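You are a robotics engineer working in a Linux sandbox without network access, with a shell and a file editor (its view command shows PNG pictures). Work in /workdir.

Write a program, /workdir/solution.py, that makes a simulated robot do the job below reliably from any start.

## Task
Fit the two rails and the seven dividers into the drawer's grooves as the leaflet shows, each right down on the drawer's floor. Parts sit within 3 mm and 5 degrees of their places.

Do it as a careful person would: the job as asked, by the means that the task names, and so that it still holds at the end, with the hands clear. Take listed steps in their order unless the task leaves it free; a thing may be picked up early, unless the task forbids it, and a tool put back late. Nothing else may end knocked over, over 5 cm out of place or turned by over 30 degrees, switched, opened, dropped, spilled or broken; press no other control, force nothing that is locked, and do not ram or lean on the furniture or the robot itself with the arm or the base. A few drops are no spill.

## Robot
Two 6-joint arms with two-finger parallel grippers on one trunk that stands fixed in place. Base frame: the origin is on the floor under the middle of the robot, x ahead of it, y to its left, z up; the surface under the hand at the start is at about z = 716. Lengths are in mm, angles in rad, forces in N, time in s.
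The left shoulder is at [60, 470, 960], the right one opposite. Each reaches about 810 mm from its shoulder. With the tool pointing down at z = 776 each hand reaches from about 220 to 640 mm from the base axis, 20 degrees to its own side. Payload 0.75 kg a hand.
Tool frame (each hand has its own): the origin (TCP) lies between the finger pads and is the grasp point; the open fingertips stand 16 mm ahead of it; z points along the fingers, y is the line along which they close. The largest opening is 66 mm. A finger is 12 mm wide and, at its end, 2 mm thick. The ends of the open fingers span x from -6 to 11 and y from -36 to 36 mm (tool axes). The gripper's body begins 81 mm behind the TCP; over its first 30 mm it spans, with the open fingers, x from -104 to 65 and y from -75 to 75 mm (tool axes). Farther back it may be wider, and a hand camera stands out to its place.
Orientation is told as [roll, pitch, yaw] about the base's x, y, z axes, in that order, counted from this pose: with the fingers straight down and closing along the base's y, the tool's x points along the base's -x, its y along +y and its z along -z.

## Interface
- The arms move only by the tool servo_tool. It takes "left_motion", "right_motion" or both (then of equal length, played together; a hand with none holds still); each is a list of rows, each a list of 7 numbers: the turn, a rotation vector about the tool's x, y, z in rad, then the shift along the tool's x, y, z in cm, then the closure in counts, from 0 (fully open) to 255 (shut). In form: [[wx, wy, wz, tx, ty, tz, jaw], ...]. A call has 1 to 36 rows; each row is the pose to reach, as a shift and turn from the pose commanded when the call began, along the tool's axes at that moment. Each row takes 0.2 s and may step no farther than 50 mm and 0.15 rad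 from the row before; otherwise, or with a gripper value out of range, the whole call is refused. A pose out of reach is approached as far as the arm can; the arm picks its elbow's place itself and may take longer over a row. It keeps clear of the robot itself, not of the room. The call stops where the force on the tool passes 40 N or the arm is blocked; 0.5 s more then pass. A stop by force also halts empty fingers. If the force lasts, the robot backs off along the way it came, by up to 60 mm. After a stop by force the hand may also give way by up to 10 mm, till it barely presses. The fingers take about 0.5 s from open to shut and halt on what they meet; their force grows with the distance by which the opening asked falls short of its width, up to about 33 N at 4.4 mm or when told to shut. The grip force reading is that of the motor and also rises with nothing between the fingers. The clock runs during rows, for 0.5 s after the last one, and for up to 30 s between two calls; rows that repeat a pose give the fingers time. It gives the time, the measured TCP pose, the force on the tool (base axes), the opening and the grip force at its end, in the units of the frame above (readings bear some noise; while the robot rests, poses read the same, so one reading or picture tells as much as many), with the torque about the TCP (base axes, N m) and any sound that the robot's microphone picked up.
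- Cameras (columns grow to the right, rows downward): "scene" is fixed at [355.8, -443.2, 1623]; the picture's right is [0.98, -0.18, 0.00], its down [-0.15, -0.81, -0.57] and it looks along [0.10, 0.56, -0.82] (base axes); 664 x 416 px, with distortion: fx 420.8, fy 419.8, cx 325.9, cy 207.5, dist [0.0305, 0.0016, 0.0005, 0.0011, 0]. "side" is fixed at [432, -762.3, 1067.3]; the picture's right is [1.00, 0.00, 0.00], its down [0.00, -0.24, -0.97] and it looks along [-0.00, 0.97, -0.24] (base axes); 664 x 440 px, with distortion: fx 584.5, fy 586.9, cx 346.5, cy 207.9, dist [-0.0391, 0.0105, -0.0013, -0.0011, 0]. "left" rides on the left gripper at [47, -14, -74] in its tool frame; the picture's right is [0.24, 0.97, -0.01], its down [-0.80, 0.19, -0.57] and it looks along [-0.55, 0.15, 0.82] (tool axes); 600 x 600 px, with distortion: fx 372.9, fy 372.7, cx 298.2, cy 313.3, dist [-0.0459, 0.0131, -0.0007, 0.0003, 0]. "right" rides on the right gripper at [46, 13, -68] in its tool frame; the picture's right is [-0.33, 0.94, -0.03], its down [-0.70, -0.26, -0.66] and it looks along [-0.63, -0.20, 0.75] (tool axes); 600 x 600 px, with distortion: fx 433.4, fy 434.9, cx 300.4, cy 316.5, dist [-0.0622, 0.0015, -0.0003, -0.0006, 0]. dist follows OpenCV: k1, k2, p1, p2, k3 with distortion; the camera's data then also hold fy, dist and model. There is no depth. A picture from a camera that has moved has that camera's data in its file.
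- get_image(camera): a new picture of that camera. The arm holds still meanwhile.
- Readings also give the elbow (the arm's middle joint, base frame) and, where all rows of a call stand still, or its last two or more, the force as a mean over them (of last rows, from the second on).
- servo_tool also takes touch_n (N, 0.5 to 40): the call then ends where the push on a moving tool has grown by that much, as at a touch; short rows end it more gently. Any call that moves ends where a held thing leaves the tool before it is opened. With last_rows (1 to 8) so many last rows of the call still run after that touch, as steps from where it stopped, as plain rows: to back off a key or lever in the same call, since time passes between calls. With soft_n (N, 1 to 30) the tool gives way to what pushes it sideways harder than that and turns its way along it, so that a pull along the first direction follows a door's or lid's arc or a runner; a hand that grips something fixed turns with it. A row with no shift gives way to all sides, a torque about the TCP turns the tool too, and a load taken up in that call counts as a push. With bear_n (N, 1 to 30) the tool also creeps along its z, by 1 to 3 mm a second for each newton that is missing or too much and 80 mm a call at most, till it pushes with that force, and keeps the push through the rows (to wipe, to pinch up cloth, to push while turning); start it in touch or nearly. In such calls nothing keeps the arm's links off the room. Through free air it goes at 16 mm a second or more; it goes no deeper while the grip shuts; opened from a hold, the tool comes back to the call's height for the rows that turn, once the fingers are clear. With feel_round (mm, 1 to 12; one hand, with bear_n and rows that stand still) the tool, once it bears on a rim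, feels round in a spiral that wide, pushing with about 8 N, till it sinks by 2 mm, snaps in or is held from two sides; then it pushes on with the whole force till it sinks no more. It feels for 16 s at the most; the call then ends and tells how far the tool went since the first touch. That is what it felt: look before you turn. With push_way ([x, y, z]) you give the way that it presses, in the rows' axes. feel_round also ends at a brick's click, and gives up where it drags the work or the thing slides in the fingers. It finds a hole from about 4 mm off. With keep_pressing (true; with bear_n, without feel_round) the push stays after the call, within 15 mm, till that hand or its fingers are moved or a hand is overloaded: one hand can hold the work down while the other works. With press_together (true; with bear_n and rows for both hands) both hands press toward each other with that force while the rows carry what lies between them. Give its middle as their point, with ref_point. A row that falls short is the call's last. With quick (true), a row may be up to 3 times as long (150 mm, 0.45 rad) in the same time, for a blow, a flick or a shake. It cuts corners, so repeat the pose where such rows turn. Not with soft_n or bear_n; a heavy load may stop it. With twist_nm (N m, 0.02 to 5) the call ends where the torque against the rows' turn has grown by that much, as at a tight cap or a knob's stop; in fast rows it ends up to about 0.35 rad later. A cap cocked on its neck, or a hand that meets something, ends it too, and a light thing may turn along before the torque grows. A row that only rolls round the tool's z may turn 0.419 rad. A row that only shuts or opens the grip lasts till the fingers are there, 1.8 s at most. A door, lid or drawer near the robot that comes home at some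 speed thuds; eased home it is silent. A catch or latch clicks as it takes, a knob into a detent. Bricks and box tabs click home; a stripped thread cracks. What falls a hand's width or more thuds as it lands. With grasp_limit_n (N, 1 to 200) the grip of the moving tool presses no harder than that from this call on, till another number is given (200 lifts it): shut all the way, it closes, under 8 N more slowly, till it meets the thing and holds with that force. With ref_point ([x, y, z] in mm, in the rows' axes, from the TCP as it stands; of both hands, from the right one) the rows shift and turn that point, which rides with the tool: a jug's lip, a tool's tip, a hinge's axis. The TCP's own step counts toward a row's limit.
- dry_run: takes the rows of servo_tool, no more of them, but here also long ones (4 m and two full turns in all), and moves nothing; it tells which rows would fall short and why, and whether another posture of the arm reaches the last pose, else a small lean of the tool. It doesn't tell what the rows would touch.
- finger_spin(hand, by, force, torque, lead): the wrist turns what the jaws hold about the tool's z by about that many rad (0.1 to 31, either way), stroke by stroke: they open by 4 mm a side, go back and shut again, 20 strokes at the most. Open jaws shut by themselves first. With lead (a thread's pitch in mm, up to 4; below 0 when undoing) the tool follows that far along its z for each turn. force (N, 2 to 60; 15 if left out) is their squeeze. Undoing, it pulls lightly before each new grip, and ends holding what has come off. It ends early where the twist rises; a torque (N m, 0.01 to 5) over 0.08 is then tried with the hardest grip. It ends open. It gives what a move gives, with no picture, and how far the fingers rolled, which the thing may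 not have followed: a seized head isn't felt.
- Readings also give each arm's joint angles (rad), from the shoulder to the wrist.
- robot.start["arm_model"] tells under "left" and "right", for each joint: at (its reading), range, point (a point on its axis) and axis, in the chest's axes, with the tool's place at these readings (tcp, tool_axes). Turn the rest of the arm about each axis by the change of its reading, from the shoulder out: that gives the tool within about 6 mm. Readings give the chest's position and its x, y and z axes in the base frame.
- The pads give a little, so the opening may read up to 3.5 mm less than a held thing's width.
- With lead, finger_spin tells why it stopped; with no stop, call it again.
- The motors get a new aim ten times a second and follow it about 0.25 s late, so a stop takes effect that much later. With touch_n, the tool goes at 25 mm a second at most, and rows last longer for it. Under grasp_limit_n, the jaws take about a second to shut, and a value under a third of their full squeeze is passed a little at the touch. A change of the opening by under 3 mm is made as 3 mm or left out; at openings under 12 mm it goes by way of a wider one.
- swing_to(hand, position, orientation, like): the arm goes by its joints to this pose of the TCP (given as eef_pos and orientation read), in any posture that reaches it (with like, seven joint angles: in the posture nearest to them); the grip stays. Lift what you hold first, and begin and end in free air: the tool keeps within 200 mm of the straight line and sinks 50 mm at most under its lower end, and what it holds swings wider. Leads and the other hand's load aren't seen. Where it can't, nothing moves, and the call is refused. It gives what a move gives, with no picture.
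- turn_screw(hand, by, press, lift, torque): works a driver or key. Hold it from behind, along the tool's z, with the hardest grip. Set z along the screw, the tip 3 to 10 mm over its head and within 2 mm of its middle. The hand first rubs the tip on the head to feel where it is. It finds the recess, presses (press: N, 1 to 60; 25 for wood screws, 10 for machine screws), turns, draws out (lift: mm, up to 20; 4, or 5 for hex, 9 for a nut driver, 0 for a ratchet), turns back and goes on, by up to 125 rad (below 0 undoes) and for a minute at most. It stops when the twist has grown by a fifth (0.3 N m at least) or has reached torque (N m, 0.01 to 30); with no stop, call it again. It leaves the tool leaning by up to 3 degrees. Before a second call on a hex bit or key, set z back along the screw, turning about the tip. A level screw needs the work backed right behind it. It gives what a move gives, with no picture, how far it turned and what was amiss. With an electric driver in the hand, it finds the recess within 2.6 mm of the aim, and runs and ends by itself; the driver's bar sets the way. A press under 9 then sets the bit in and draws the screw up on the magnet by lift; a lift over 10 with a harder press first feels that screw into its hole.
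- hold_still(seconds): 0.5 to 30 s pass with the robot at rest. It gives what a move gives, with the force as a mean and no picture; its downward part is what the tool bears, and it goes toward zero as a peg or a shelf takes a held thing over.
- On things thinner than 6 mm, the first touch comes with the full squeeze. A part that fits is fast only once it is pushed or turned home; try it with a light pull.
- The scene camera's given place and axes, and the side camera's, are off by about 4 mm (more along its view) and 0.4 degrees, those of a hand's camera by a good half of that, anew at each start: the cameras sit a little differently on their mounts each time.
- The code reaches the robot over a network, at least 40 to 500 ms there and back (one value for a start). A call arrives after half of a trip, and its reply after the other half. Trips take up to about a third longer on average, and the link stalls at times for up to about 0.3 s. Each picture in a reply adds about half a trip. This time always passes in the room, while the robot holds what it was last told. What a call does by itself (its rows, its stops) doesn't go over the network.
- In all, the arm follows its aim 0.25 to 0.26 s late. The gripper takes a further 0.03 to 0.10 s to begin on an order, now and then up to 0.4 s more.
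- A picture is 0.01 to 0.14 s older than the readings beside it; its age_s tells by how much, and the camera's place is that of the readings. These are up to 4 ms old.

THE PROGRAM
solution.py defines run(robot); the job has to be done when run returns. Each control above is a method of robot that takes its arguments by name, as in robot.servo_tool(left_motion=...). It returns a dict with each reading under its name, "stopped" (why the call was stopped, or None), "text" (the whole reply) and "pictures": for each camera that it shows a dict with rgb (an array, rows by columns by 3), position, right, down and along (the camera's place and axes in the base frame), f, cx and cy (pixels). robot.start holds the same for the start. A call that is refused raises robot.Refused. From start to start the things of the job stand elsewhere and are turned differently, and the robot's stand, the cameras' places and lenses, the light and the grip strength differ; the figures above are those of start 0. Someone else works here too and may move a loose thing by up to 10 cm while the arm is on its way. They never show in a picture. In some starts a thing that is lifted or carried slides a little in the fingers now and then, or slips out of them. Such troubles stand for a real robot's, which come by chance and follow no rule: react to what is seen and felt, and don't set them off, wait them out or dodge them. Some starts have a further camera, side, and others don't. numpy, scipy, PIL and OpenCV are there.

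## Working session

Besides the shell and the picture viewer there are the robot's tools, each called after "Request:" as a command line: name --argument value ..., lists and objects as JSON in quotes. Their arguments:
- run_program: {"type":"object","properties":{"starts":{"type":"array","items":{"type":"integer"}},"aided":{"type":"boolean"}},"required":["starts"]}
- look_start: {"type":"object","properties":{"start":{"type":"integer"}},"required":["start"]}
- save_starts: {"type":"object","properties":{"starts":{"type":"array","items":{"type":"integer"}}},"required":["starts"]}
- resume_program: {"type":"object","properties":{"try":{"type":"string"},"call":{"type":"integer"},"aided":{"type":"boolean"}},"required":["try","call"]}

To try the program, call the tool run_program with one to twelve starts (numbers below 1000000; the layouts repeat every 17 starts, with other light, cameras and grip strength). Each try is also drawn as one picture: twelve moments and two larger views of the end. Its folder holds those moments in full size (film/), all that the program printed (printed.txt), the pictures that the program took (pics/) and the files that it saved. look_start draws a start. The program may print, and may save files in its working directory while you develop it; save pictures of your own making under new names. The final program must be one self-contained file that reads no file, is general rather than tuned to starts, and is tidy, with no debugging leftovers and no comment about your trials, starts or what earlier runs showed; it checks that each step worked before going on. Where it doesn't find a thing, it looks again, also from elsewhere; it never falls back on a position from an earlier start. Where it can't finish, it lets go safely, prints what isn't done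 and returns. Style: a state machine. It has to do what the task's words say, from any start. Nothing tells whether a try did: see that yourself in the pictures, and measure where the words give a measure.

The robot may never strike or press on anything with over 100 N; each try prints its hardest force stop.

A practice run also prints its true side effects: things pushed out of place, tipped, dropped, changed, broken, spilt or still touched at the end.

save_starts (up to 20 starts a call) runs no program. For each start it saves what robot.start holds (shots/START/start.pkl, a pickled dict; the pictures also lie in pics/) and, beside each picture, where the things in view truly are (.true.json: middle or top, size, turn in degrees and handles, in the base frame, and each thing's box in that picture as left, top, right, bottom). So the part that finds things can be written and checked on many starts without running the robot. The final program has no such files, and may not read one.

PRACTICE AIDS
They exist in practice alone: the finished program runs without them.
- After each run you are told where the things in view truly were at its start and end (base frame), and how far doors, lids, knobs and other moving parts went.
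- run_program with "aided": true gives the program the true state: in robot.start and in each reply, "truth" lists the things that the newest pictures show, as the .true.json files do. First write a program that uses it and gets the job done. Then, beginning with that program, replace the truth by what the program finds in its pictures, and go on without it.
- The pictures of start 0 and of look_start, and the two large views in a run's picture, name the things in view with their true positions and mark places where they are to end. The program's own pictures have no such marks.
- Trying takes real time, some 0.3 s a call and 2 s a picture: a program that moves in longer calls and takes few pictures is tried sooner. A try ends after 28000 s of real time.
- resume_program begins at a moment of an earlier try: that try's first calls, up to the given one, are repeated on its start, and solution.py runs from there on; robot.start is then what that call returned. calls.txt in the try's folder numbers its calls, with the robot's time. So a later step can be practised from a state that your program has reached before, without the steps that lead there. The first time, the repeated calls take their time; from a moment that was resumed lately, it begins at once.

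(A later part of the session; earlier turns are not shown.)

```bash
cd /workdir && wc -l src/* && cat src/6_job.py
```

```text
  337 src/1_base.py
  263 src/2_vision.py
  285 src/3_arm.py
  246 src/4_world.py
  171 src/5_plan.py
  454 src/6_job.py
 1756 total
# -------------------------------------------------------------------------------------------- job

GROOVE_MIDDLE = 0.8             # how far along its slot a part is shifted to have its corner amid the groove
DOWN_WITHIN = 2.2               # how far above the floor a part may be measured and count as down
NUDGE = np.array([3, 3, 1, 0.01, 0.005, 0.04])      # how far a standing part may be from where it was seen
SLIDE = np.array([4, 0.2, 6, 0.005, 0.06, 0.015])   # how far a part may slide in the fingers
PROUD = np.array([0.3, 0.3, 5, 0.01, 0.02, 0])      # how far a part may stand out of its grooves


class Job:
    """The state machine. Each state is a method that does one step, checks it and returns the next."""

    PATIENCE = 15               # how often a state may be entered for one slot

    def __init__(self, robot):
        self.world = World(robot)
        self.planner = Planner(self.world)
        self.slot = self.leg = self.source = None
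        self.visits = Counter()

    def run(self):
        state = self.find_drawer
        while state:
            log('STATE', state.__name__, self.slot)  #dbg
            self.visits[state, self.slot] += 1
            if self.tries(state) > self.PATIENCE:
                state = self.give_up
            try:
                state = state()
            except (Dropped, Hindered) as trouble:
                print(trouble)
                log('TROUBLE', trouble)  #dbg
                remedy = self.note_drop if isinstance(trouble, Dropped) else self.back_off
                state = {self.give_up: self.finish, self.finish: self.report}.get(state, remedy)

    # helpers

    def tries(self, state):
        return self.visits[state, self.slot]

    def travel(self, arm, joints):
        if joints is None:
            raise Hindered(f"the {arm.side} arm does not reach")
        route = self.planner.route(arm, joints)
        if route is None:
            self.park(self.world.other(arm))
            route = self.planner.route(arm, joints)
        if route is None:
            raise Hindered(f"the {arm.side} arm has no clear route")
        if np.abs(joints - arm.joints).max() > 0.003:
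            arm.drive(route, 30 if arm.held else 40)

    def park(self, arm):
        route = self.planner.route(arm, arm.solve(pose((290, 0.72 * arm.shoulder[1], 1000)) @ DOWN))
        if route:
            arm.drive(route, 40)

    def regard(self, part, arms, jolt):
        """Measures the drawer, the fitted rails and the part with these arms' cameras; whether it showed."""
        world, seen = self.world, False
        marks = [slot.part for slot in world.slots if slot.kind == "rail" and slot.part not in (None, part)]
        for arm in arms:
            picture = world.look(arm.camera)
            for body in (world.drawer, *marks):
                world.locate(picture, body)
            seen = world.locate(picture, part, jolt) or seen
        return seen

    def glance(self, jolt):
        """Measures the part in work with the working hand's camera; whether it showed."""
        return self.world.locate(self.world.look(self.leg.arm.camera), self.leg.part, jolt)

    def holding(self, place):
        """The tool's pose that has the held part at this place."""
        return place @ inverse(self.leg.part.local)

    def has_slid(self):
        """Whether the part has moved so far in the fingers that it should be grasped anew."""
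        planned, actual = self.leg.target_turn @ self.leg.grasp, inverse(self.leg.part.local)
        tip = apply(actual, Arm.FINGERTIP)
        along, _, up = tip - apply(planned, Arm.FINGERTIP)
        turn = np.linalg.norm(twist(inverse(planned) @ actual)[3:])
        return abs(along) > 8 or up < -8 or tip[2] > self.world.scale.value * HEIGHT / 2 - 6 or turn > 0.17

    def watch_held(self):
        """Measures the held part with both hands' cameras; whether it showed."""
        arm, part = self.leg.arm, self.leg.part
        part.loosen((0.4, 0.05, 0.4, 0.002, 0.008, 0.25 / SIZES[part.kind][0]))
        self.world.drawer.loosen((0.1, 0.1, 0, 0, 0, 0.0003))
        seen = self.regard(part, (self.world.other(arm), arm), SLIDE)
        log(' feet', self.slot.feet(part.place).ravel(), 'over rims', self.slot.feet(part.place)[:, 2] - self.slot.rims, 'in hand', twist(self.leg.target_turn @ self.leg.grasp @ part.local) * (1, 1, 1, 1e3, 1e3, 1e3), seen)  #dbg
        return seen

    def let_go(self):
        """Takes the strain off the arm, so that it does not spring aside, then opens and lifts the hand."""
        arm, part = self.leg.arm, self.leg.part
        arm.held = None
        arm.glide(arm.place, free=False)
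        arm.grip(self.world.size(part.kind)[1] + JAW_ROOM)
        self.withdraw(arm, 65)

    def withdraw(self, arm, height):
        arm.glide(raised(arm.place, height))
        arm.grip(OPEN)

    def stand_at(self, target):
        """Stands the held part on a level surface."""
        arm, part = self.leg.arm, self.leg.part
        self.travel(arm, arm.reach(self.holding(raised(target, 60))))
        part.loosen((0.5, 0, 0.5, 0, 0.01, 0))
        if not self.glance(SLIDE):
            self.bring_to_watch(self.world.other(arm), part.place, arm.boxes(arm.joints)[1:])
            self.regard(part, (self.world.other(arm), arm), 2 * SLIDE)
        log(' in hand', twist(self.leg.target_turn @ self.leg.grasp @ part.local) * (1, 1, 1, 1e3, 1e3, 1e3))  #dbg
        arm.settle(self.holding(raised(target, 6)), 1.0)
        arm.glide(self.holding(raised(target, -3)), pace=3, free=False)
        log(' set down', twist(inverse(target) @ part.place) * (1, 1, 1, 1e3, 1e3, 1e3))  #dbg
        part.put(None, twisted(target, twist(inverse(target) @ part.place) * (1, 1, 0, 0, 0, 1)),
                 (1.5, 1.5, 0.7, 0.003, 0.001, 0.02))
        self.let_go()

    def bring_to_watch(self, watcher, place, hindrances=(), staying=0.0):
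        """Points a hand's camera at the face of a part of the present kind at this place."""
        def liking(joints, eye):
            offset = apply(inverse(place), eye[:3, 3])
            _, facing, steep = np.abs(unit(offset))
            near = np.abs(joints - watcher.joints).max() < (0.003 if staying > 0 else 0.5)
            return 0.6 * min(facing, 0.75) + min(steep, 0.55) - np.linalg.norm(offset) / 700 + staying * near

        half = self.world.size(self.slot.kind) / 2 * (1, 0, 1)
        face = apply(place, lattice(corners((0, 0, 4) - half, half), 25))
        self.travel(watcher, self.planner.viewpoint(watcher, face, (170, 400), liking, hindrances)[0])

    def work_in(self, end, shifts):
        """Lowers that end of the part, and stirs it toward its groove if it catches; whether it got under the rim.

        The stirring goes from side to side, and along the slot from the first of the shifts to the second.
        """
        slot, arm, part = self.slot, self.leg.arm, self.leg.part
        along = across = 0.0
        for sway, sides in ((0, (0, 0)), (1.5, (0, 1, -1, 0)), (2.5, (1, 0.5, -1, -0.5, 0.5, 0))):
            stances = [slot.stance(slot.entry_heights[1 + end] - 1.3 * sway, shifts[beat % 2] - along,
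                                   np.array([1 - end, 1]) * (sway * side - across)) for beat, side in enumerate(sides)]
            arm.glide(*map(self.holding, stances), pace=3, free=False)
            if not self.watch_held() or self.has_slid():
                break
            x, y, z = slot.feet(part.place)[end]
            if z < slot.throats[end]:
                log('IN', slot.kind, end, sway)  #dbg
                return True
            if max(abs(x), abs(y)) > 3.5:
                break
            along, across = np.clip(2 * x, 0, 3) if end else (x - GROOVE_MIDDLE) / 2, 0.7 * y
        log('MISSED', slot.kind, end)  #dbg
        return False

    # states

    def find_drawer(self):
        world = self.world
        if world.find_drawer():
            return self.calibrate
        for arm in world.arms:
            self.park(arm)
        return self.find_drawer

    def calibrate(self):
        """Each hand looks at the drawer from many sides, which tells the errors of its arm and camera."""
        world = self.world
        for arm in world.arms:
            self.park(world.other(arm))
            visited, sightings = [arm.joints], 0

            def novelty(joints, _):
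                unlike = np.linalg.norm(np.minimum(np.abs(visited - joints) * (2, 1.5, 1, 1, 1, 0.6), 0.8), axis=1).min()
                return unlike - 0.25 * np.abs(joints - visited[-1]).max() ** 2

            while sightings < 7 and len(visited) < sightings + 6:
                top = np.array([HALF_WIDTH, HALF_LENGTH, WALL_TOP + 3])
                rim = apply(world.drawer.place, lattice(corners(top * (-1, -1, 1), top), 60))
                self.travel(arm, self.planner.viewpoint(arm, rim, (200, 380), novelty)[0])
                visited.append(arm.joints)
                sightings += bool(world.locate(world.look(arm.camera), world.drawer))
            log('CAL', arm.side, arm.errors[:2].ravel() * 1e3, twist(inverse(arm.camera.mount) @ arm.camera.local) * (1, 1, 1, 1e3, 1e3, 1e3), 'drawer', twist(world.drawer.place), 'scale', world.scale.value * 100)  #dbg
            if sightings < 5:
                return self.find_drawer
        return self.plan

    def plan(self):
        """Takes the leaflet's next step and chooses part, arm and grasp for it."""
        world = self.world
        self.slot = slot = next((slot for slot in world.slots if not slot.checked), None)
        if not slot:
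            return self.inspect
        if slot.part:
            return self.check
        parts = [part for part in world.loose_parts() if part.kind == slot.kind and part.known]
        if not parts:
            return self.survey
        self.planner.whim = 0.15 * max(self.tries(self.approach) - 1, 0)
        self.leg = self.planner.next_leg(slot, [part for part in parts if part.place[2, 3] > DECK_TOP] or parts)
        if self.leg: log('LEG', self.slot, self.leg.arm.side, self.leg.cost, 'grasp', twist(self.leg.grasp @ pose(Arm.FINGERTIP) @ DOWN), 'from', self.leg.part.place[:3, 3], 'to', 'slot' if self.leg.target is None else self.leg.target[:3, 3], 'gap', self.leg.gap)  #dbg
        return self.approach if self.leg else self.survey

    def survey(self):
        """Looks over the end of the board where parts of the wanted kind stand, or the deck if one was left there."""
        world, rails = self.world, self.slot.kind == "rail"
        parts = [part for part in world.loose_parts() if (part.kind == "rail") == rails]
        ground = world.drawer.place @ pose((0, 300 if rails else -300, 0))
        staged = [part for part in parts if part.kind == self.slot.kind and part.place[2, 3] > DECK_TOP]
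        if staged and self.tries(self.survey) % 2 == self.tries(self.plan) % 2:
            parts, ground = staged, pose((25, staged[0].place[1, 3], DECK_TOP))
        arm = min(world.arms, key=lambda arm: np.linalg.norm(arm.shoulder - ground[:3, 3]))
        for part in parts:
            part.known = False
        half = np.array([150, 120, 0]) * min(1 + 0.2 * (self.tries(self.survey) - 1), 1.6)
        zone = apply(raised(ground, HEIGHT), lattice(corners(-half, half), 30))
        crowd = [(ground, np.array([[(-200, -180, 0), (200, 180, HEIGHT - 1)]]))]
        pictures, wanted = [], np.ones(len(zone))

        def liking(_, eye):
            apart = min((np.linalg.norm(eye[:3, 3] - picture.place[:3, 3]) for picture in pictures), default=0)
            return 0.6 * unit(eye[:3, 3] - ground[:3, 3])[2] + min(apart, 100) / 300

        for _ in range(4 if rails else 5):
            joints, shown = self.planner.viewpoint(arm, zone, (200, 310), liking, crowd, wanted)
            self.travel(arm, joints)
            pictures.append(world.look(arm.camera))
            world.locate(pictures[-1], world.drawer)
            wanted[shown] *= 0.4
        world.find_standing(pictures, parts, ground, 260)
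        if self.tries(self.survey) > 2:
            world.find_standing(pictures, parts, raised(ground, -BOARD[2]), 320)
        return self.plan

    def approach(self):
        """Brings the open hand over the part and finds it there anew."""
        arm, part, leg = self.leg.arm, self.leg.part, self.leg
        self.travel(arm, arm.reach(raised(part.place @ leg.source_turn @ leg.grasp, lift_for(part.kind))))
        part.loosen((1.5, 1.5, 0.5, 0, 0, 2 / SIZES[part.kind][0]))
        if not self.glance(NUDGE):
            log('UNSEEN at approach')  #dbg
            return self.survey
        return self.pick

    def pick(self):
        """Takes hold of the part and lifts it."""
        def grasp(height=0):
            return raised(part.place @ leg.source_turn @ leg.grasp, height)

        arm, part, leg = self.leg.arm, self.leg.part, self.leg
        thickness = self.world.size(part.kind)[1]
        arm.grip(thickness + JAW_ROOM)
        arm.settle(grasp(36), 2.0)
        part.loosen((0.5, 0.5, 0.5, 0.003, 0.003, 0.003))
        if self.glance(NUDGE) is False:
            log('UNSEEN before pick')  #dbg
            self.withdraw(arm, 40)
            return self.survey
        arm.glide(grasp(28), grasp(), pace=8)
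        log(' grasp miss', twist(inverse(grasp()) @ arm.place) * (1, 1, 1, 1e3, 1e3, 1e3))  #dbg
        arm.grip(0)
        log(' width', arm.opening)  #dbg
        if not thickness - 4 < arm.opening < thickness + 2:
            log('EMPTY')  #dbg
            self.let_go()
            return self.survey
        # The jaws centre the part between them and leave it as it stood within their plane.
        shift = twist(leg.grasp @ inverse(arm.place) @ part.place @ leg.source_turn) * (1, 0, 1, 0, 1, 0)
        self.source = part.place @ leg.source_turn @ leg.target_turn
        part.put(arm, twisted(inverse(leg.grasp), shift) @ leg.target_turn, (1, 0.25, 1.5, 0.005, 0.01, 0.005))
        arm.held = part
        arm.glide(raised(arm.place, lift_for(part.kind)))
        return self.carry if leg.target is None else self.set_down

    def set_down(self):
        """Stands the part down for another grasp."""
        planned = self.leg.target is not None and not self.has_slid() and self.tries(self.back_off) < 2
        self.stand_at(self.leg.target if planned else self.planner.resting_place(self.leg.arm, self.source))
        self.glance(NUDGE)
        return self.plan

    def carry(self):
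        """Takes the part over its slot and brings the other hand's camera to watch."""
        slot, arm, part = self.slot, self.leg.arm, self.leg.part
        above = arm.reach(self.holding(raised(slot.place, lift_for(part.kind))))
        if above is None or self.has_slid() or self.tries(self.carry) % 5 == 0:
            log('REGRASP', self.has_slid(), above is None)  #dbg
            return self.set_down
        self.travel(arm, above)
        entry = slot.stance(slot.rims)
        sweep = [item for place in (entry, raised(slot.place, self.leg.gap), part.place)
                 for item in arm.boxes(arm.solve(self.holding(place)))[1:]]
        self.bring_to_watch(self.world.other(arm), entry, sweep, 0.12 if self.tries(self.carry) == 1 else -0.3)
        if not self.watch_held():
            part.loosen(SLIDE / 2)
            return self.carry
        return self.carry if self.has_slid() else self.align

    def align(self):
        """Brings the part's leading corner just over the middle of its groove."""
        slot, arm, part = self.slot, self.leg.arm, self.leg.part
        stances = [slot.stance(slot.entry_heights[0] + height, GROOVE_MIDDLE) for height in (9, 3, 2, 1.5, 1, 0.5)]
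        arm.glide(*map(self.holding, stances[:2]))
        self.watch_held()
        for stance in stances[2:]:
            log(' miss', slot.feet(part.place)[0] - slot.feet(stance)[0])  #dbg
            if np.abs(slot.feet(part.place) - slot.feet(stance))[0, :2].max() < 0.7:
                break
            arm.glide(self.holding(stance))
        return self.enter_lead

    def enter_lead(self):
        """Sets the leading end into its groove."""
        entered = self.work_in(0, (GROOVE_MIDDLE + 0.3, GROOVE_MIDDLE - 0.6))
        return self.enter_tail if entered else self.lift_out

    def enter_tail(self):
        """Slides the leading end to its groove's bottom, which brings the other end over its groove, and sets that in."""
        slot, arm, part = self.slot, self.leg.arm, self.leg.part
        for _ in range(3):
            arm.glide(self.holding(slot.stance(slot.entry_heights[1], -1.8)), pace=3, free=False)
            log(' slid', slot.feet(part.place).ravel())  #dbg
            if self.has_slid() or np.abs(slot.feet(part.place)[0, :2] + (0.5, 0)).max() > 2:
                log('LEADOUT', slot.kind)  #dbg
                break
            if self.work_in(1, (-2.0, -0.3)):
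                return self.lower
        return self.lift_out

    def lift_out(self):
        """Draws a part that does not go in clear of the grooves again."""
        arm, part = self.leg.arm, self.leg.part
        height = lift_for(part.kind) - self.slot.feet(part.place)[:, 2].min()
        arm.glide(raised(arm.place, height), pace=5, free=False)
        self.world.drawer.loosen((1.5, 1.5, 0, 0, 0, 0.004))
        part.loosen(SLIDE / 4)
        return self.carry

    def lower(self):
        """Slides the part down its grooves, a short way at first; rocks it if it sticks, and lets go."""
        slot, arm, part, gap = self.slot, self.leg.arm, self.leg.part, self.leg.gap
        stalls, height = 0, slot.height(part)
        while height > gap + 4 and stalls < 4 and slot.stray(part) < 3 and not self.has_slid():
            stride = 12 + 3 * stalls if stalls or height > slot.throats[1] - 7 else 1.5 * HEIGHT
            level = raised(slot.place, max(height - stride, (gap or -3) - 4 * stalls))
            slants = (0.025, -0.025, 0.02, -0.02, 0) if stalls else (0,)
            if stalls: log('ROCK', slot.kind, stalls)  #dbg
            arm.glide(*(self.holding(level @ pose(turn=(0, slant, 0))) for slant in slants), pace=4, free=False)
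            self.watch_held()
            stalls, height = stalls + (slot.height(part) > height - 5), slot.height(part)
        if slot.stray(part) >= 3 or height > min(gap + 20, HEIGHT - 4):
            log('STUCK', height, slot.stray(part))  #dbg
            return self.lift_out
        self.world.seat(part, slot)
        self.let_go()
        return self.check

    def check(self):
        """Looks whether the part stands in its slot, right down on the floor."""
        world, slot = self.world, self.slot
        arms = sorted(world.arms, key=lambda arm: -np.linalg.norm(arm.place[:3, 3] - slot.place[:3, 3]))
        if self.tries(self.check) > 1:
            arms.sort(key=lambda arm: -np.linalg.norm(arm.shoulder - slot.place[:3, 3]))
            self.park(arms[0])
            self.bring_to_watch(arms[1], raised(slot.place, HEIGHT), staying=-0.3)
        world.seat(slot.part, slot)
        seen = self.regard(slot.part, arms, PROUD * min(self.tries(self.check), 3))
        log('SEATED', self.slot, self.slot.feet(slot.part.place).ravel(), seen)  #dbg
        slot.checked = seen and slot.height(slot.part) < DOWN_WITHIN
        if slot.checked:
            world.seat(slot.part, slot)
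        elif not seen and self.tries(self.check) % 4 == 0:
            log('LOST')  #dbg
            slot.part.known, slot.part = False, None
        else:
            return self.check if self.tries(self.check) % 2 else self.press
        return self.plan

    def press(self):
        """Pushes a part that stands proud down with the shut fingertips."""
        touch = self.planner.touch(self.slot)
        log('PRESS', touch is not None)  #dbg
        if touch:
            arm, tool = touch
            self.travel(arm, arm.reach(raised(tool, 60)))
            self.world.locate(self.world.look(arm.camera), self.world.drawer)
            arm.grip(1)
            arm.settle(raised(tool, 50), 1.0)
            arm.glide(raised(tool, -12), pace=5, free=False)
            log(' pressed', twist(inverse(tool) @ arm.place)[:3])  #dbg
            self.withdraw(arm, 60)
        return self.check

    def inspect(self):
        """Looks over the finished drawer with both hands, in case a later step has lifted a part."""
        world = self.world
        tops = np.array([raised(slot.place, HEIGHT)[:3, 3] for slot in world.slots])
        for slot in world.slots:
            world.seat(slot.part, slot)
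        for arm in world.arms:
            self.park(world.other(arm))
            self.travel(arm, self.planner.viewpoint(arm, tops, (240, 340), lambda _, eye: eye[2, 2] / 2)[0])
            picture = world.look(arm.camera)
            world.locate(picture, world.drawer)
            for slot in world.slots:
                world.locate(picture, slot.part, PROUD)
        for slot in world.slots:
            slot.checked = slot.height(slot.part) < DOWN_WITHIN
        log('inspected', np.array([slot.feet(slot.part.place)[:, 2].max() for slot in world.slots]))  #dbg
        return self.finish if all(slot.checked for slot in world.slots) else self.plan

    def back_off(self):
        """Lifts the hands clear after a motion that failed, and takes the work up again."""
        world = self.world
        for arm in world.arms:
            if arm.clearance(arm.joints, arm.opening, world.obstacles(arm.held)) < (40 if arm.held else 10):
                arm.glide(raised(arm.place, 70), free=False)
            if not arm.held:
                arm.grip(OPEN)
        if self.leg and self.leg.arm.held:
            return self.carry if self.leg.target is None else self.set_down
        return self.plan if self.tries(self.plan) or self.slot else self.find_drawer

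    def note_drop(self):
        """Clears the empty hand, and looks for the part in its grooves or where it was taken from."""
        world, slot, arm, part = self.world, self.slot, self.leg.arm, self.leg.part
        if slot.stray(part) < 6:
            world.seat(part, slot)
        else:
            world.rest(part, self.source, NUDGE / 2)
        arm.held = None
        self.withdraw(arm, 30)
        return self.plan

    def give_up(self):
        """Stands a part that is still in hand down."""
        if self.leg and self.leg.arm.held:
            self.leg.arm.glide(raised(self.leg.arm.place, 60), pace=5, free=False)
            self.stand_at(self.planner.resting_place(self.leg.arm, self.source))
        return self.finish

    def finish(self):
        for arm in self.world.arms:
            self.park(arm)
        return self.report

    def report(self):
        missing = [str(slot) for slot in self.world.slots if not slot.checked]
        print("Not done: " + ", ".join(missing) if missing else "All parts are fitted.")


def run(robot):
    Job(robot).run()
```

```bash
cd /workdir && cat src/4_world.py
```

```text
# ------------------------------------------------------------------------------------------ world

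class Slot:
    """A place that the leaflet gives to a part."""

    def __init__(self, world, kind, lane, groove):
        self.world, self.kind, self.lane, self.groove = world, kind, lane, groove
        self.part, self.checked = None, False

    def __str__(self):
        return f"rail {self.lane + 1}" if self.kind == "rail" else f"{self.kind} divider in groove {self.groove}"

    @property
    def mouths(self):
        """Where its two grooves end at the top, in the drawer's frame; the one to enter first leads."""
        scale = self.world.scale.value
        if self.kind == "rail":
            return scale * np.array([(RAIL_X[self.lane], side * HALF_LENGTH, WALL_TOP) for side in (-1, 1)])
        y = PITCH * (3 - self.groove)
        ends = [(RAIL_X[lane] - side * RAIL_CORE, y, FLOOR + HEIGHT) if lane in (0, 1) else (side * HALF_WIDTH, y, WALL_TOP)
                for side, lane in ((-1, self.lane - 1), (1, self.lane))]
        return scale * np.array(sorted(ends, key=lambda end: -end[2]))

    @property
    def rims(self):
        """The heights of the mouths above the drawer's floor."""
        return self.mouths[:, 2] - FLOOR * self.world.scale.value

    @property
    def throats(self):
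        """The heights under which a part's corners have passed the lead-ins of the grooves."""
        return self.rims - (RAMP_DROP + 1 if self.kind == "rail" else 2.6)

    @property
    def entry_heights(self):
        """Heights of a part's lower corners: over the slot, with the leading one in, and with both in."""
        rims = self.rims
        stagger = 15 if self.kind == "rail" else max(rims[0] - rims[1], 8)
        over = rims + (3, 3 + stagger)
        return over, over - stagger, rims[1] + 2 - stagger - np.array([min(over[1] - over[0], 3.5), 0])

    @property
    def place(self):
        a, b = self.mouths
        middle = (*(a + b)[:2] / 2, (FLOOR + HEIGHT / 2) * self.world.scale.value)
        return self.world.drawer.place @ pose(middle, (0, 0, np.arctan2(b[1] - a[1], b[0] - a[0])))

    def feet(self, place):
        """How far the two lower corners of a part at this place are from where they belong."""
        length, _, height = self.world.size(self.kind)
        ends = np.array([(-length, 0, -height), (length, 0, -height)]) / 2
        return apply(inverse(self.place) @ place, ends) - ends

    def height(self, part):
        return self.feet(part.place)[:, 2].max()

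    def stray(self, part):
        return np.abs(self.feet(part.place)[:, :2]).max()

    def stance(self, heights, shift=0.0, sideways=(0, 0)):
        """The pose of a part that has its lower corners so high, and so far along and beside the slot."""
        length, _, height = self.world.size(self.kind)
        turn = np.array([0, heights[0] - heights[1], sideways[1] - sideways[0]]) / length
        return self.place @ pose((shift, np.mean(sideways), np.mean(heights) - height / 2), turn) @ pose((0, 0, height / 2))


class World:
    """What is known of the robot and the things, and how pictures add to it."""

    DRAWER_SEEN, PART_SEEN, PART_FOUND = 0.41, 0.24, 0.36

    def __init__(self, robot):
        self.robot, self.belief = robot, Belief()
        self.scale = Scale(self.belief)
        self.arms = [Arm(robot, side, self.belief) for side in ("left", "right")]
        self.fixed_cameras = [Camera(self.belief, name, robot.start["pictures"][name])
                              for name in ("scene", "side") if name in robot.start["pictures"]]
        self.drawer = Body(self.belief, "drawer", drawer_shape())
        self.parts = [Body(self.belief, kind, SHAPES[kind]) for kind, _, _ in LEAFLET]
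        self.slots = [Slot(self, *step) for step in LEAFLET]
        for arm in self.arms:
            self.sight_fingers(arm)

    def other(self, arm):
        return self.arms[arm is self.arms[0]]

    def size(self, kind):
        return self.scale.value * np.array(SIZES[kind])

    def bodies(self, but=None):
        return [body for body in (self.drawer, *self.parts) if body.known and body is not but]

    def loose_parts(self):
        return [part for part in self.parts if all(slot.part is not part for slot in self.slots)]

    def obstacles(self, but=None, more=()):
        """The things, the room and the robot's fixed parts; more are further poses with boxes."""
        items = [(body.place, body.shape.bulk * self.scale.value, 0) for body in self.bodies(but)]
        items += [(place, boxes, 10) for place, boxes in more]
        deck, mast = [(-240, -610, 700), (DECK_FRONT, 610, DECK_TOP)], [(-250, -50, 800), (-150, 50, 1800)]
        bases = [(arm.shoulder - (100, 100, 130), arm.shoulder + (100, 100, -75)) for arm in self.arms]
        items.append((pose(), [deck, mast, *bases], 1))
        if self.drawer.known:
            table, riser = [(-900, -1200, -300), (900, 1200, -BOARD[2])], [(172, -245, -15), (380, 245, 60)]
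            leaflet = self.drawer.place @ pose((176, 0, 57), (0, -0.94, 0))
            ys = apply(self.drawer.place, corners(np.negative(BOARD), BOARD))[:, 1]
            room = [[(260, -900, 0), (900, min(ys.min() - 70, -480), 1300)], [(260, max(ys.max() + 70, 480), 0), (900, 900, 1300)]]
            items += [(self.drawer.place, [table, riser], 0), (leaflet, [[(0, -240, -80), (335, 240, 0)]], 12),
                      (pose(), room, 0)]
        else:
            items.append((pose(), [[(DECK_FRONT, -900, 0), (1200, 900, 880)], [(500, -900, 0), (1200, 900, 1100)]], 0))
        return obstacles_from(items)

    def view(self, eye, place):
        result = inverse(eye) @ place
        result[:3, 3] /= self.scale.value
        return result

    def screens(self, eye, but=None):
        return [(self.view(eye, body.place), body.shape.solids) for body in self.bodies(but)]

    def look(self, camera):
        data = self.robot.get_image(camera=camera.name)["pictures"][camera.name]
        if camera.parent:
            camera.parent.note_place(stated_place(data) @ inverse(camera.mount))
        clouds = []
        for arm in self.arms:
            fingers, links = arm.clouds(arm.joints, arm.opening)
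            clouds += fingers if arm is camera.parent else fingers + links
        return Picture(camera, data["rgb"], camera.covered_by(clouds))

    def sight_fingers(self, arm):
        """Measures how a hand's camera sits by the open fingers in its first picture."""
        def predict():
            slope = np.zeros((6, Belief.SIZE))
            slope[:, arm.camera.span] = -adjoint(arm.camera.local)
            return inverse(arm.camera.local), slope

        rgb = self.robot.start["pictures"][arm.side]["rgb"]
        view, slope = predict()
        fit = Picture(arm.camera, rgb, np.zeros(rgb.shape[:2], bool)).match(
            fingers_shape(arm.opening), view, slope @ self.belief.covariance @ slope.T)
        if fit and fit.merit > 0.6:
            self.belief.fuse(predict, fit)
            arm.camera.loosen((0.4, 0.4, 0.6, 0.002, 0.002, 0.001))
        log('FINGERS', fit.merit, twist(inverse(arm.camera.mount) @ arm.camera.local) * (1, 1, 1, 1e3, 1e3, 1e3))  #dbg

    def predict(self, camera, body):
        """The body's expected view, and the derivative of its twist by the state."""
        view = self.view(camera.place, body.place)
        slope = adjoint(inverse(body.place)) @ (body.slope() - camera.slope())
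        slope[:3] /= self.scale.value
        slope[:3, self.scale.span.start] = inverse(view)[:3, 3]
        return view, slope

    def match(self, picture, body, spread=np.zeros(6)):
        view, slope = self.predict(picture.camera, body)
        prior = slope @ self.belief.covariance @ slope.T + np.diag(np.square(spread))
        return picture.match(body.shape, view, prior, self.screens(picture.camera.place, body))

    def locate(self, picture, body, jolt=None):
        """Measures a body in the newest picture: True if it is there, False if not, None if out of sight.

        jolt is the spread of a sudden shift that the body may or may not have made.
        """
        fit, least = self.match(picture, body), self.DRAWER_SEEN if body is self.drawer else self.PART_SEEN
        jolted = None if jolt is None else self.match(picture, body, jolt)
        if jolted and body.parent is self.drawer and (inverse(self.view(picture.camera.place, body.place)) @ jolted.view)[2, 3] < -2:
            jolted = None
        if jolted and jolted.merit > max(least, fit.merit if fit else 0) + 0.1:
            log('jolt', body.kind, fit and fit.merit, jolted.merit, twist(inverse(self.predict(picture.camera, body)[0]) @ jolted.view) * (1, 1, 1, 1e3, 1e3, 1e3))  #dbg
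            body.loosen(jolt)
            fit = jolted
        if fit is None or fit.count < 150 and body is self.drawer:
            return None
        view, slope = self.predict(picture.camera, body); d = twist(inverse(view) @ fit.view)  #dbg
        log('  see', picture.camera.name, body.kind, 'n', fit.count, 'sup', fit.support, 'merit', fit.merit, d * (1, 1, 1, 1e3, 1e3, 1e3))  #dbg
        spy(self, picture, body, fit)  #dbg
        if fit.merit < least:
            return False
        self.belief.fuse(lambda: self.predict(picture.camera, body), fit)
        picture.place = picture.camera.place
        rec('see', cam=picture.camera.name, kind=body.kind, view=self.view(picture.place, body.place), place=body.place, eye=picture.place, scale=self.scale.value, parent=type(body.parent).__name__, others=[(b.kind, self.view(picture.place, b.place)) for b in self.bodies(body)], arms=[(a.joints, a.opening, a.camera.local) for a in self.arms], sup=fit.support, n=fit.count)  #dbg
        return True

    def find_drawer(self):
        """Searches every camera's picture for the drawer's rim, and takes the place where most of it fits."""
        def evidence(find):
            self.drawer.put(None, raised(find[1], -WALL_TOP), (25, 25, 9, 3e-4, 3e-4, 0.06))
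            fit = self.match(find[0], self.drawer)
            return fit.count * (fit.merit - self.DRAWER_SEEN) if fit else -np.inf

        plane, rim = pose((460, 0, TABLE_ABOUT + BOARD[2] + WALL_TOP)), (2 * HALF_WIDTH + WALL, 2 * HALF_LENGTH + WALL)
        pictures = [self.look(camera) for camera in (self.fixed_cameras[0], *(arm.camera for arm in self.arms))]
        finds = [(picture, place) for picture in pictures
                 for place in itertools.islice(rectangles([picture], plane, 380, rim, 5, np.arange(-0.7, 0.7, 0.03)), 4)]
        best = max(finds, key=evidence, default=None)
        self.drawer.known = bool(best and evidence(best) > 60 and self.locate(best[0], self.drawer))
        for picture in pictures:
            if self.drawer.known and picture is not best[0]:
                self.locate(picture, self.drawer)
        return self.drawer.known

    def weigh(self, pictures, kind, place):
        """Shifts a supposed part on its support till it fits the pictures best: evidence, support and pose."""
        sights = []
        for picture in pictures:
            view = self.view(picture.place, place)
            outline = picture.outline(SHAPES[kind], view, self.screens(picture.place), 4.0)
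            if len(outline.points) > 5:
                sights.append((picture, outline, view))
        if len(sights) < 2:
            return 0, 0, place
        best, lengths = np.zeros(6), np.array([outline.step @ outline.weight for _, outline, _ in sights])
        for blur in (3.0, 2.0, 1.4):
            trials = best + RANDOM.normal(size=(150, 6)) * (4, 1.5, 0, 0, 0, 3 / SIZES[kind][0]) * blur ** 2 / 9
            shown = lengths @ [picture.support(outline, view, trials, blur) for picture, outline, view in sights]
            best = trials[shown.argmax()]
        return shown.max() - 0.25 * lengths.sum(), shown.max() / lengths.sum(), twisted(place, best)

    def find_standing(self, pictures, parts, ground, reach):
        """Searches the pictures for these parts, standing on the plane ground."""
        scale, finds = self.scale.value, []
        for kind in sorted({part.kind for part in parts if not part.known}):
            length, thickness, height = self.size(kind)
            cell, step = (2.5, 0.015) if kind == "rail" else (1.5, 0.04)
            tops = rectangles(pictures, raised(ground, height), reach, (length, thickness), cell, np.arange(0, np.pi, step))
            for top in itertools.islice(tops, 18):
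                finds.append((*self.weigh(pictures, kind, raised(top, -height / 2)), kind))
        for evidence, support, place, kind in sorted(finds, key=lambda find: -find[0]):
            part = next((part for part in parts if part.kind == kind and not part.known), None)
            half = self.size(kind) / 2 * (0.9, 0.9, 0.5)
            free = gaps_to(self.obstacles(), apply(place, lattice(corners(-half, half), 4))).min() > 0
            if support > .33 and (free or part): log('  cand', kind, evidence, support, place[:3, 3], twist(place)[5], 'free' if free else '', 'TAKEN' if part and free and support > self.PART_FOUND else '')  #dbg
            if part and free and support > self.PART_FOUND:
                self.rest(part, place, (1.5, 1, 0.2, 0.003, 0.001, 2 / SIZES[kind][0]))

    def seat(self, part, slot):
        slot.part, length = part, SIZES[part.kind][0]
        self.rest(part, slot.place, (0.3, 0.25, 0.4, 0.006, 0.4 / length, 0.4 / length))

    def rest(self, part, place, spread):
        part.put(self.drawer, inverse(self.drawer.place) @ place, spread)
        part.known = True
```

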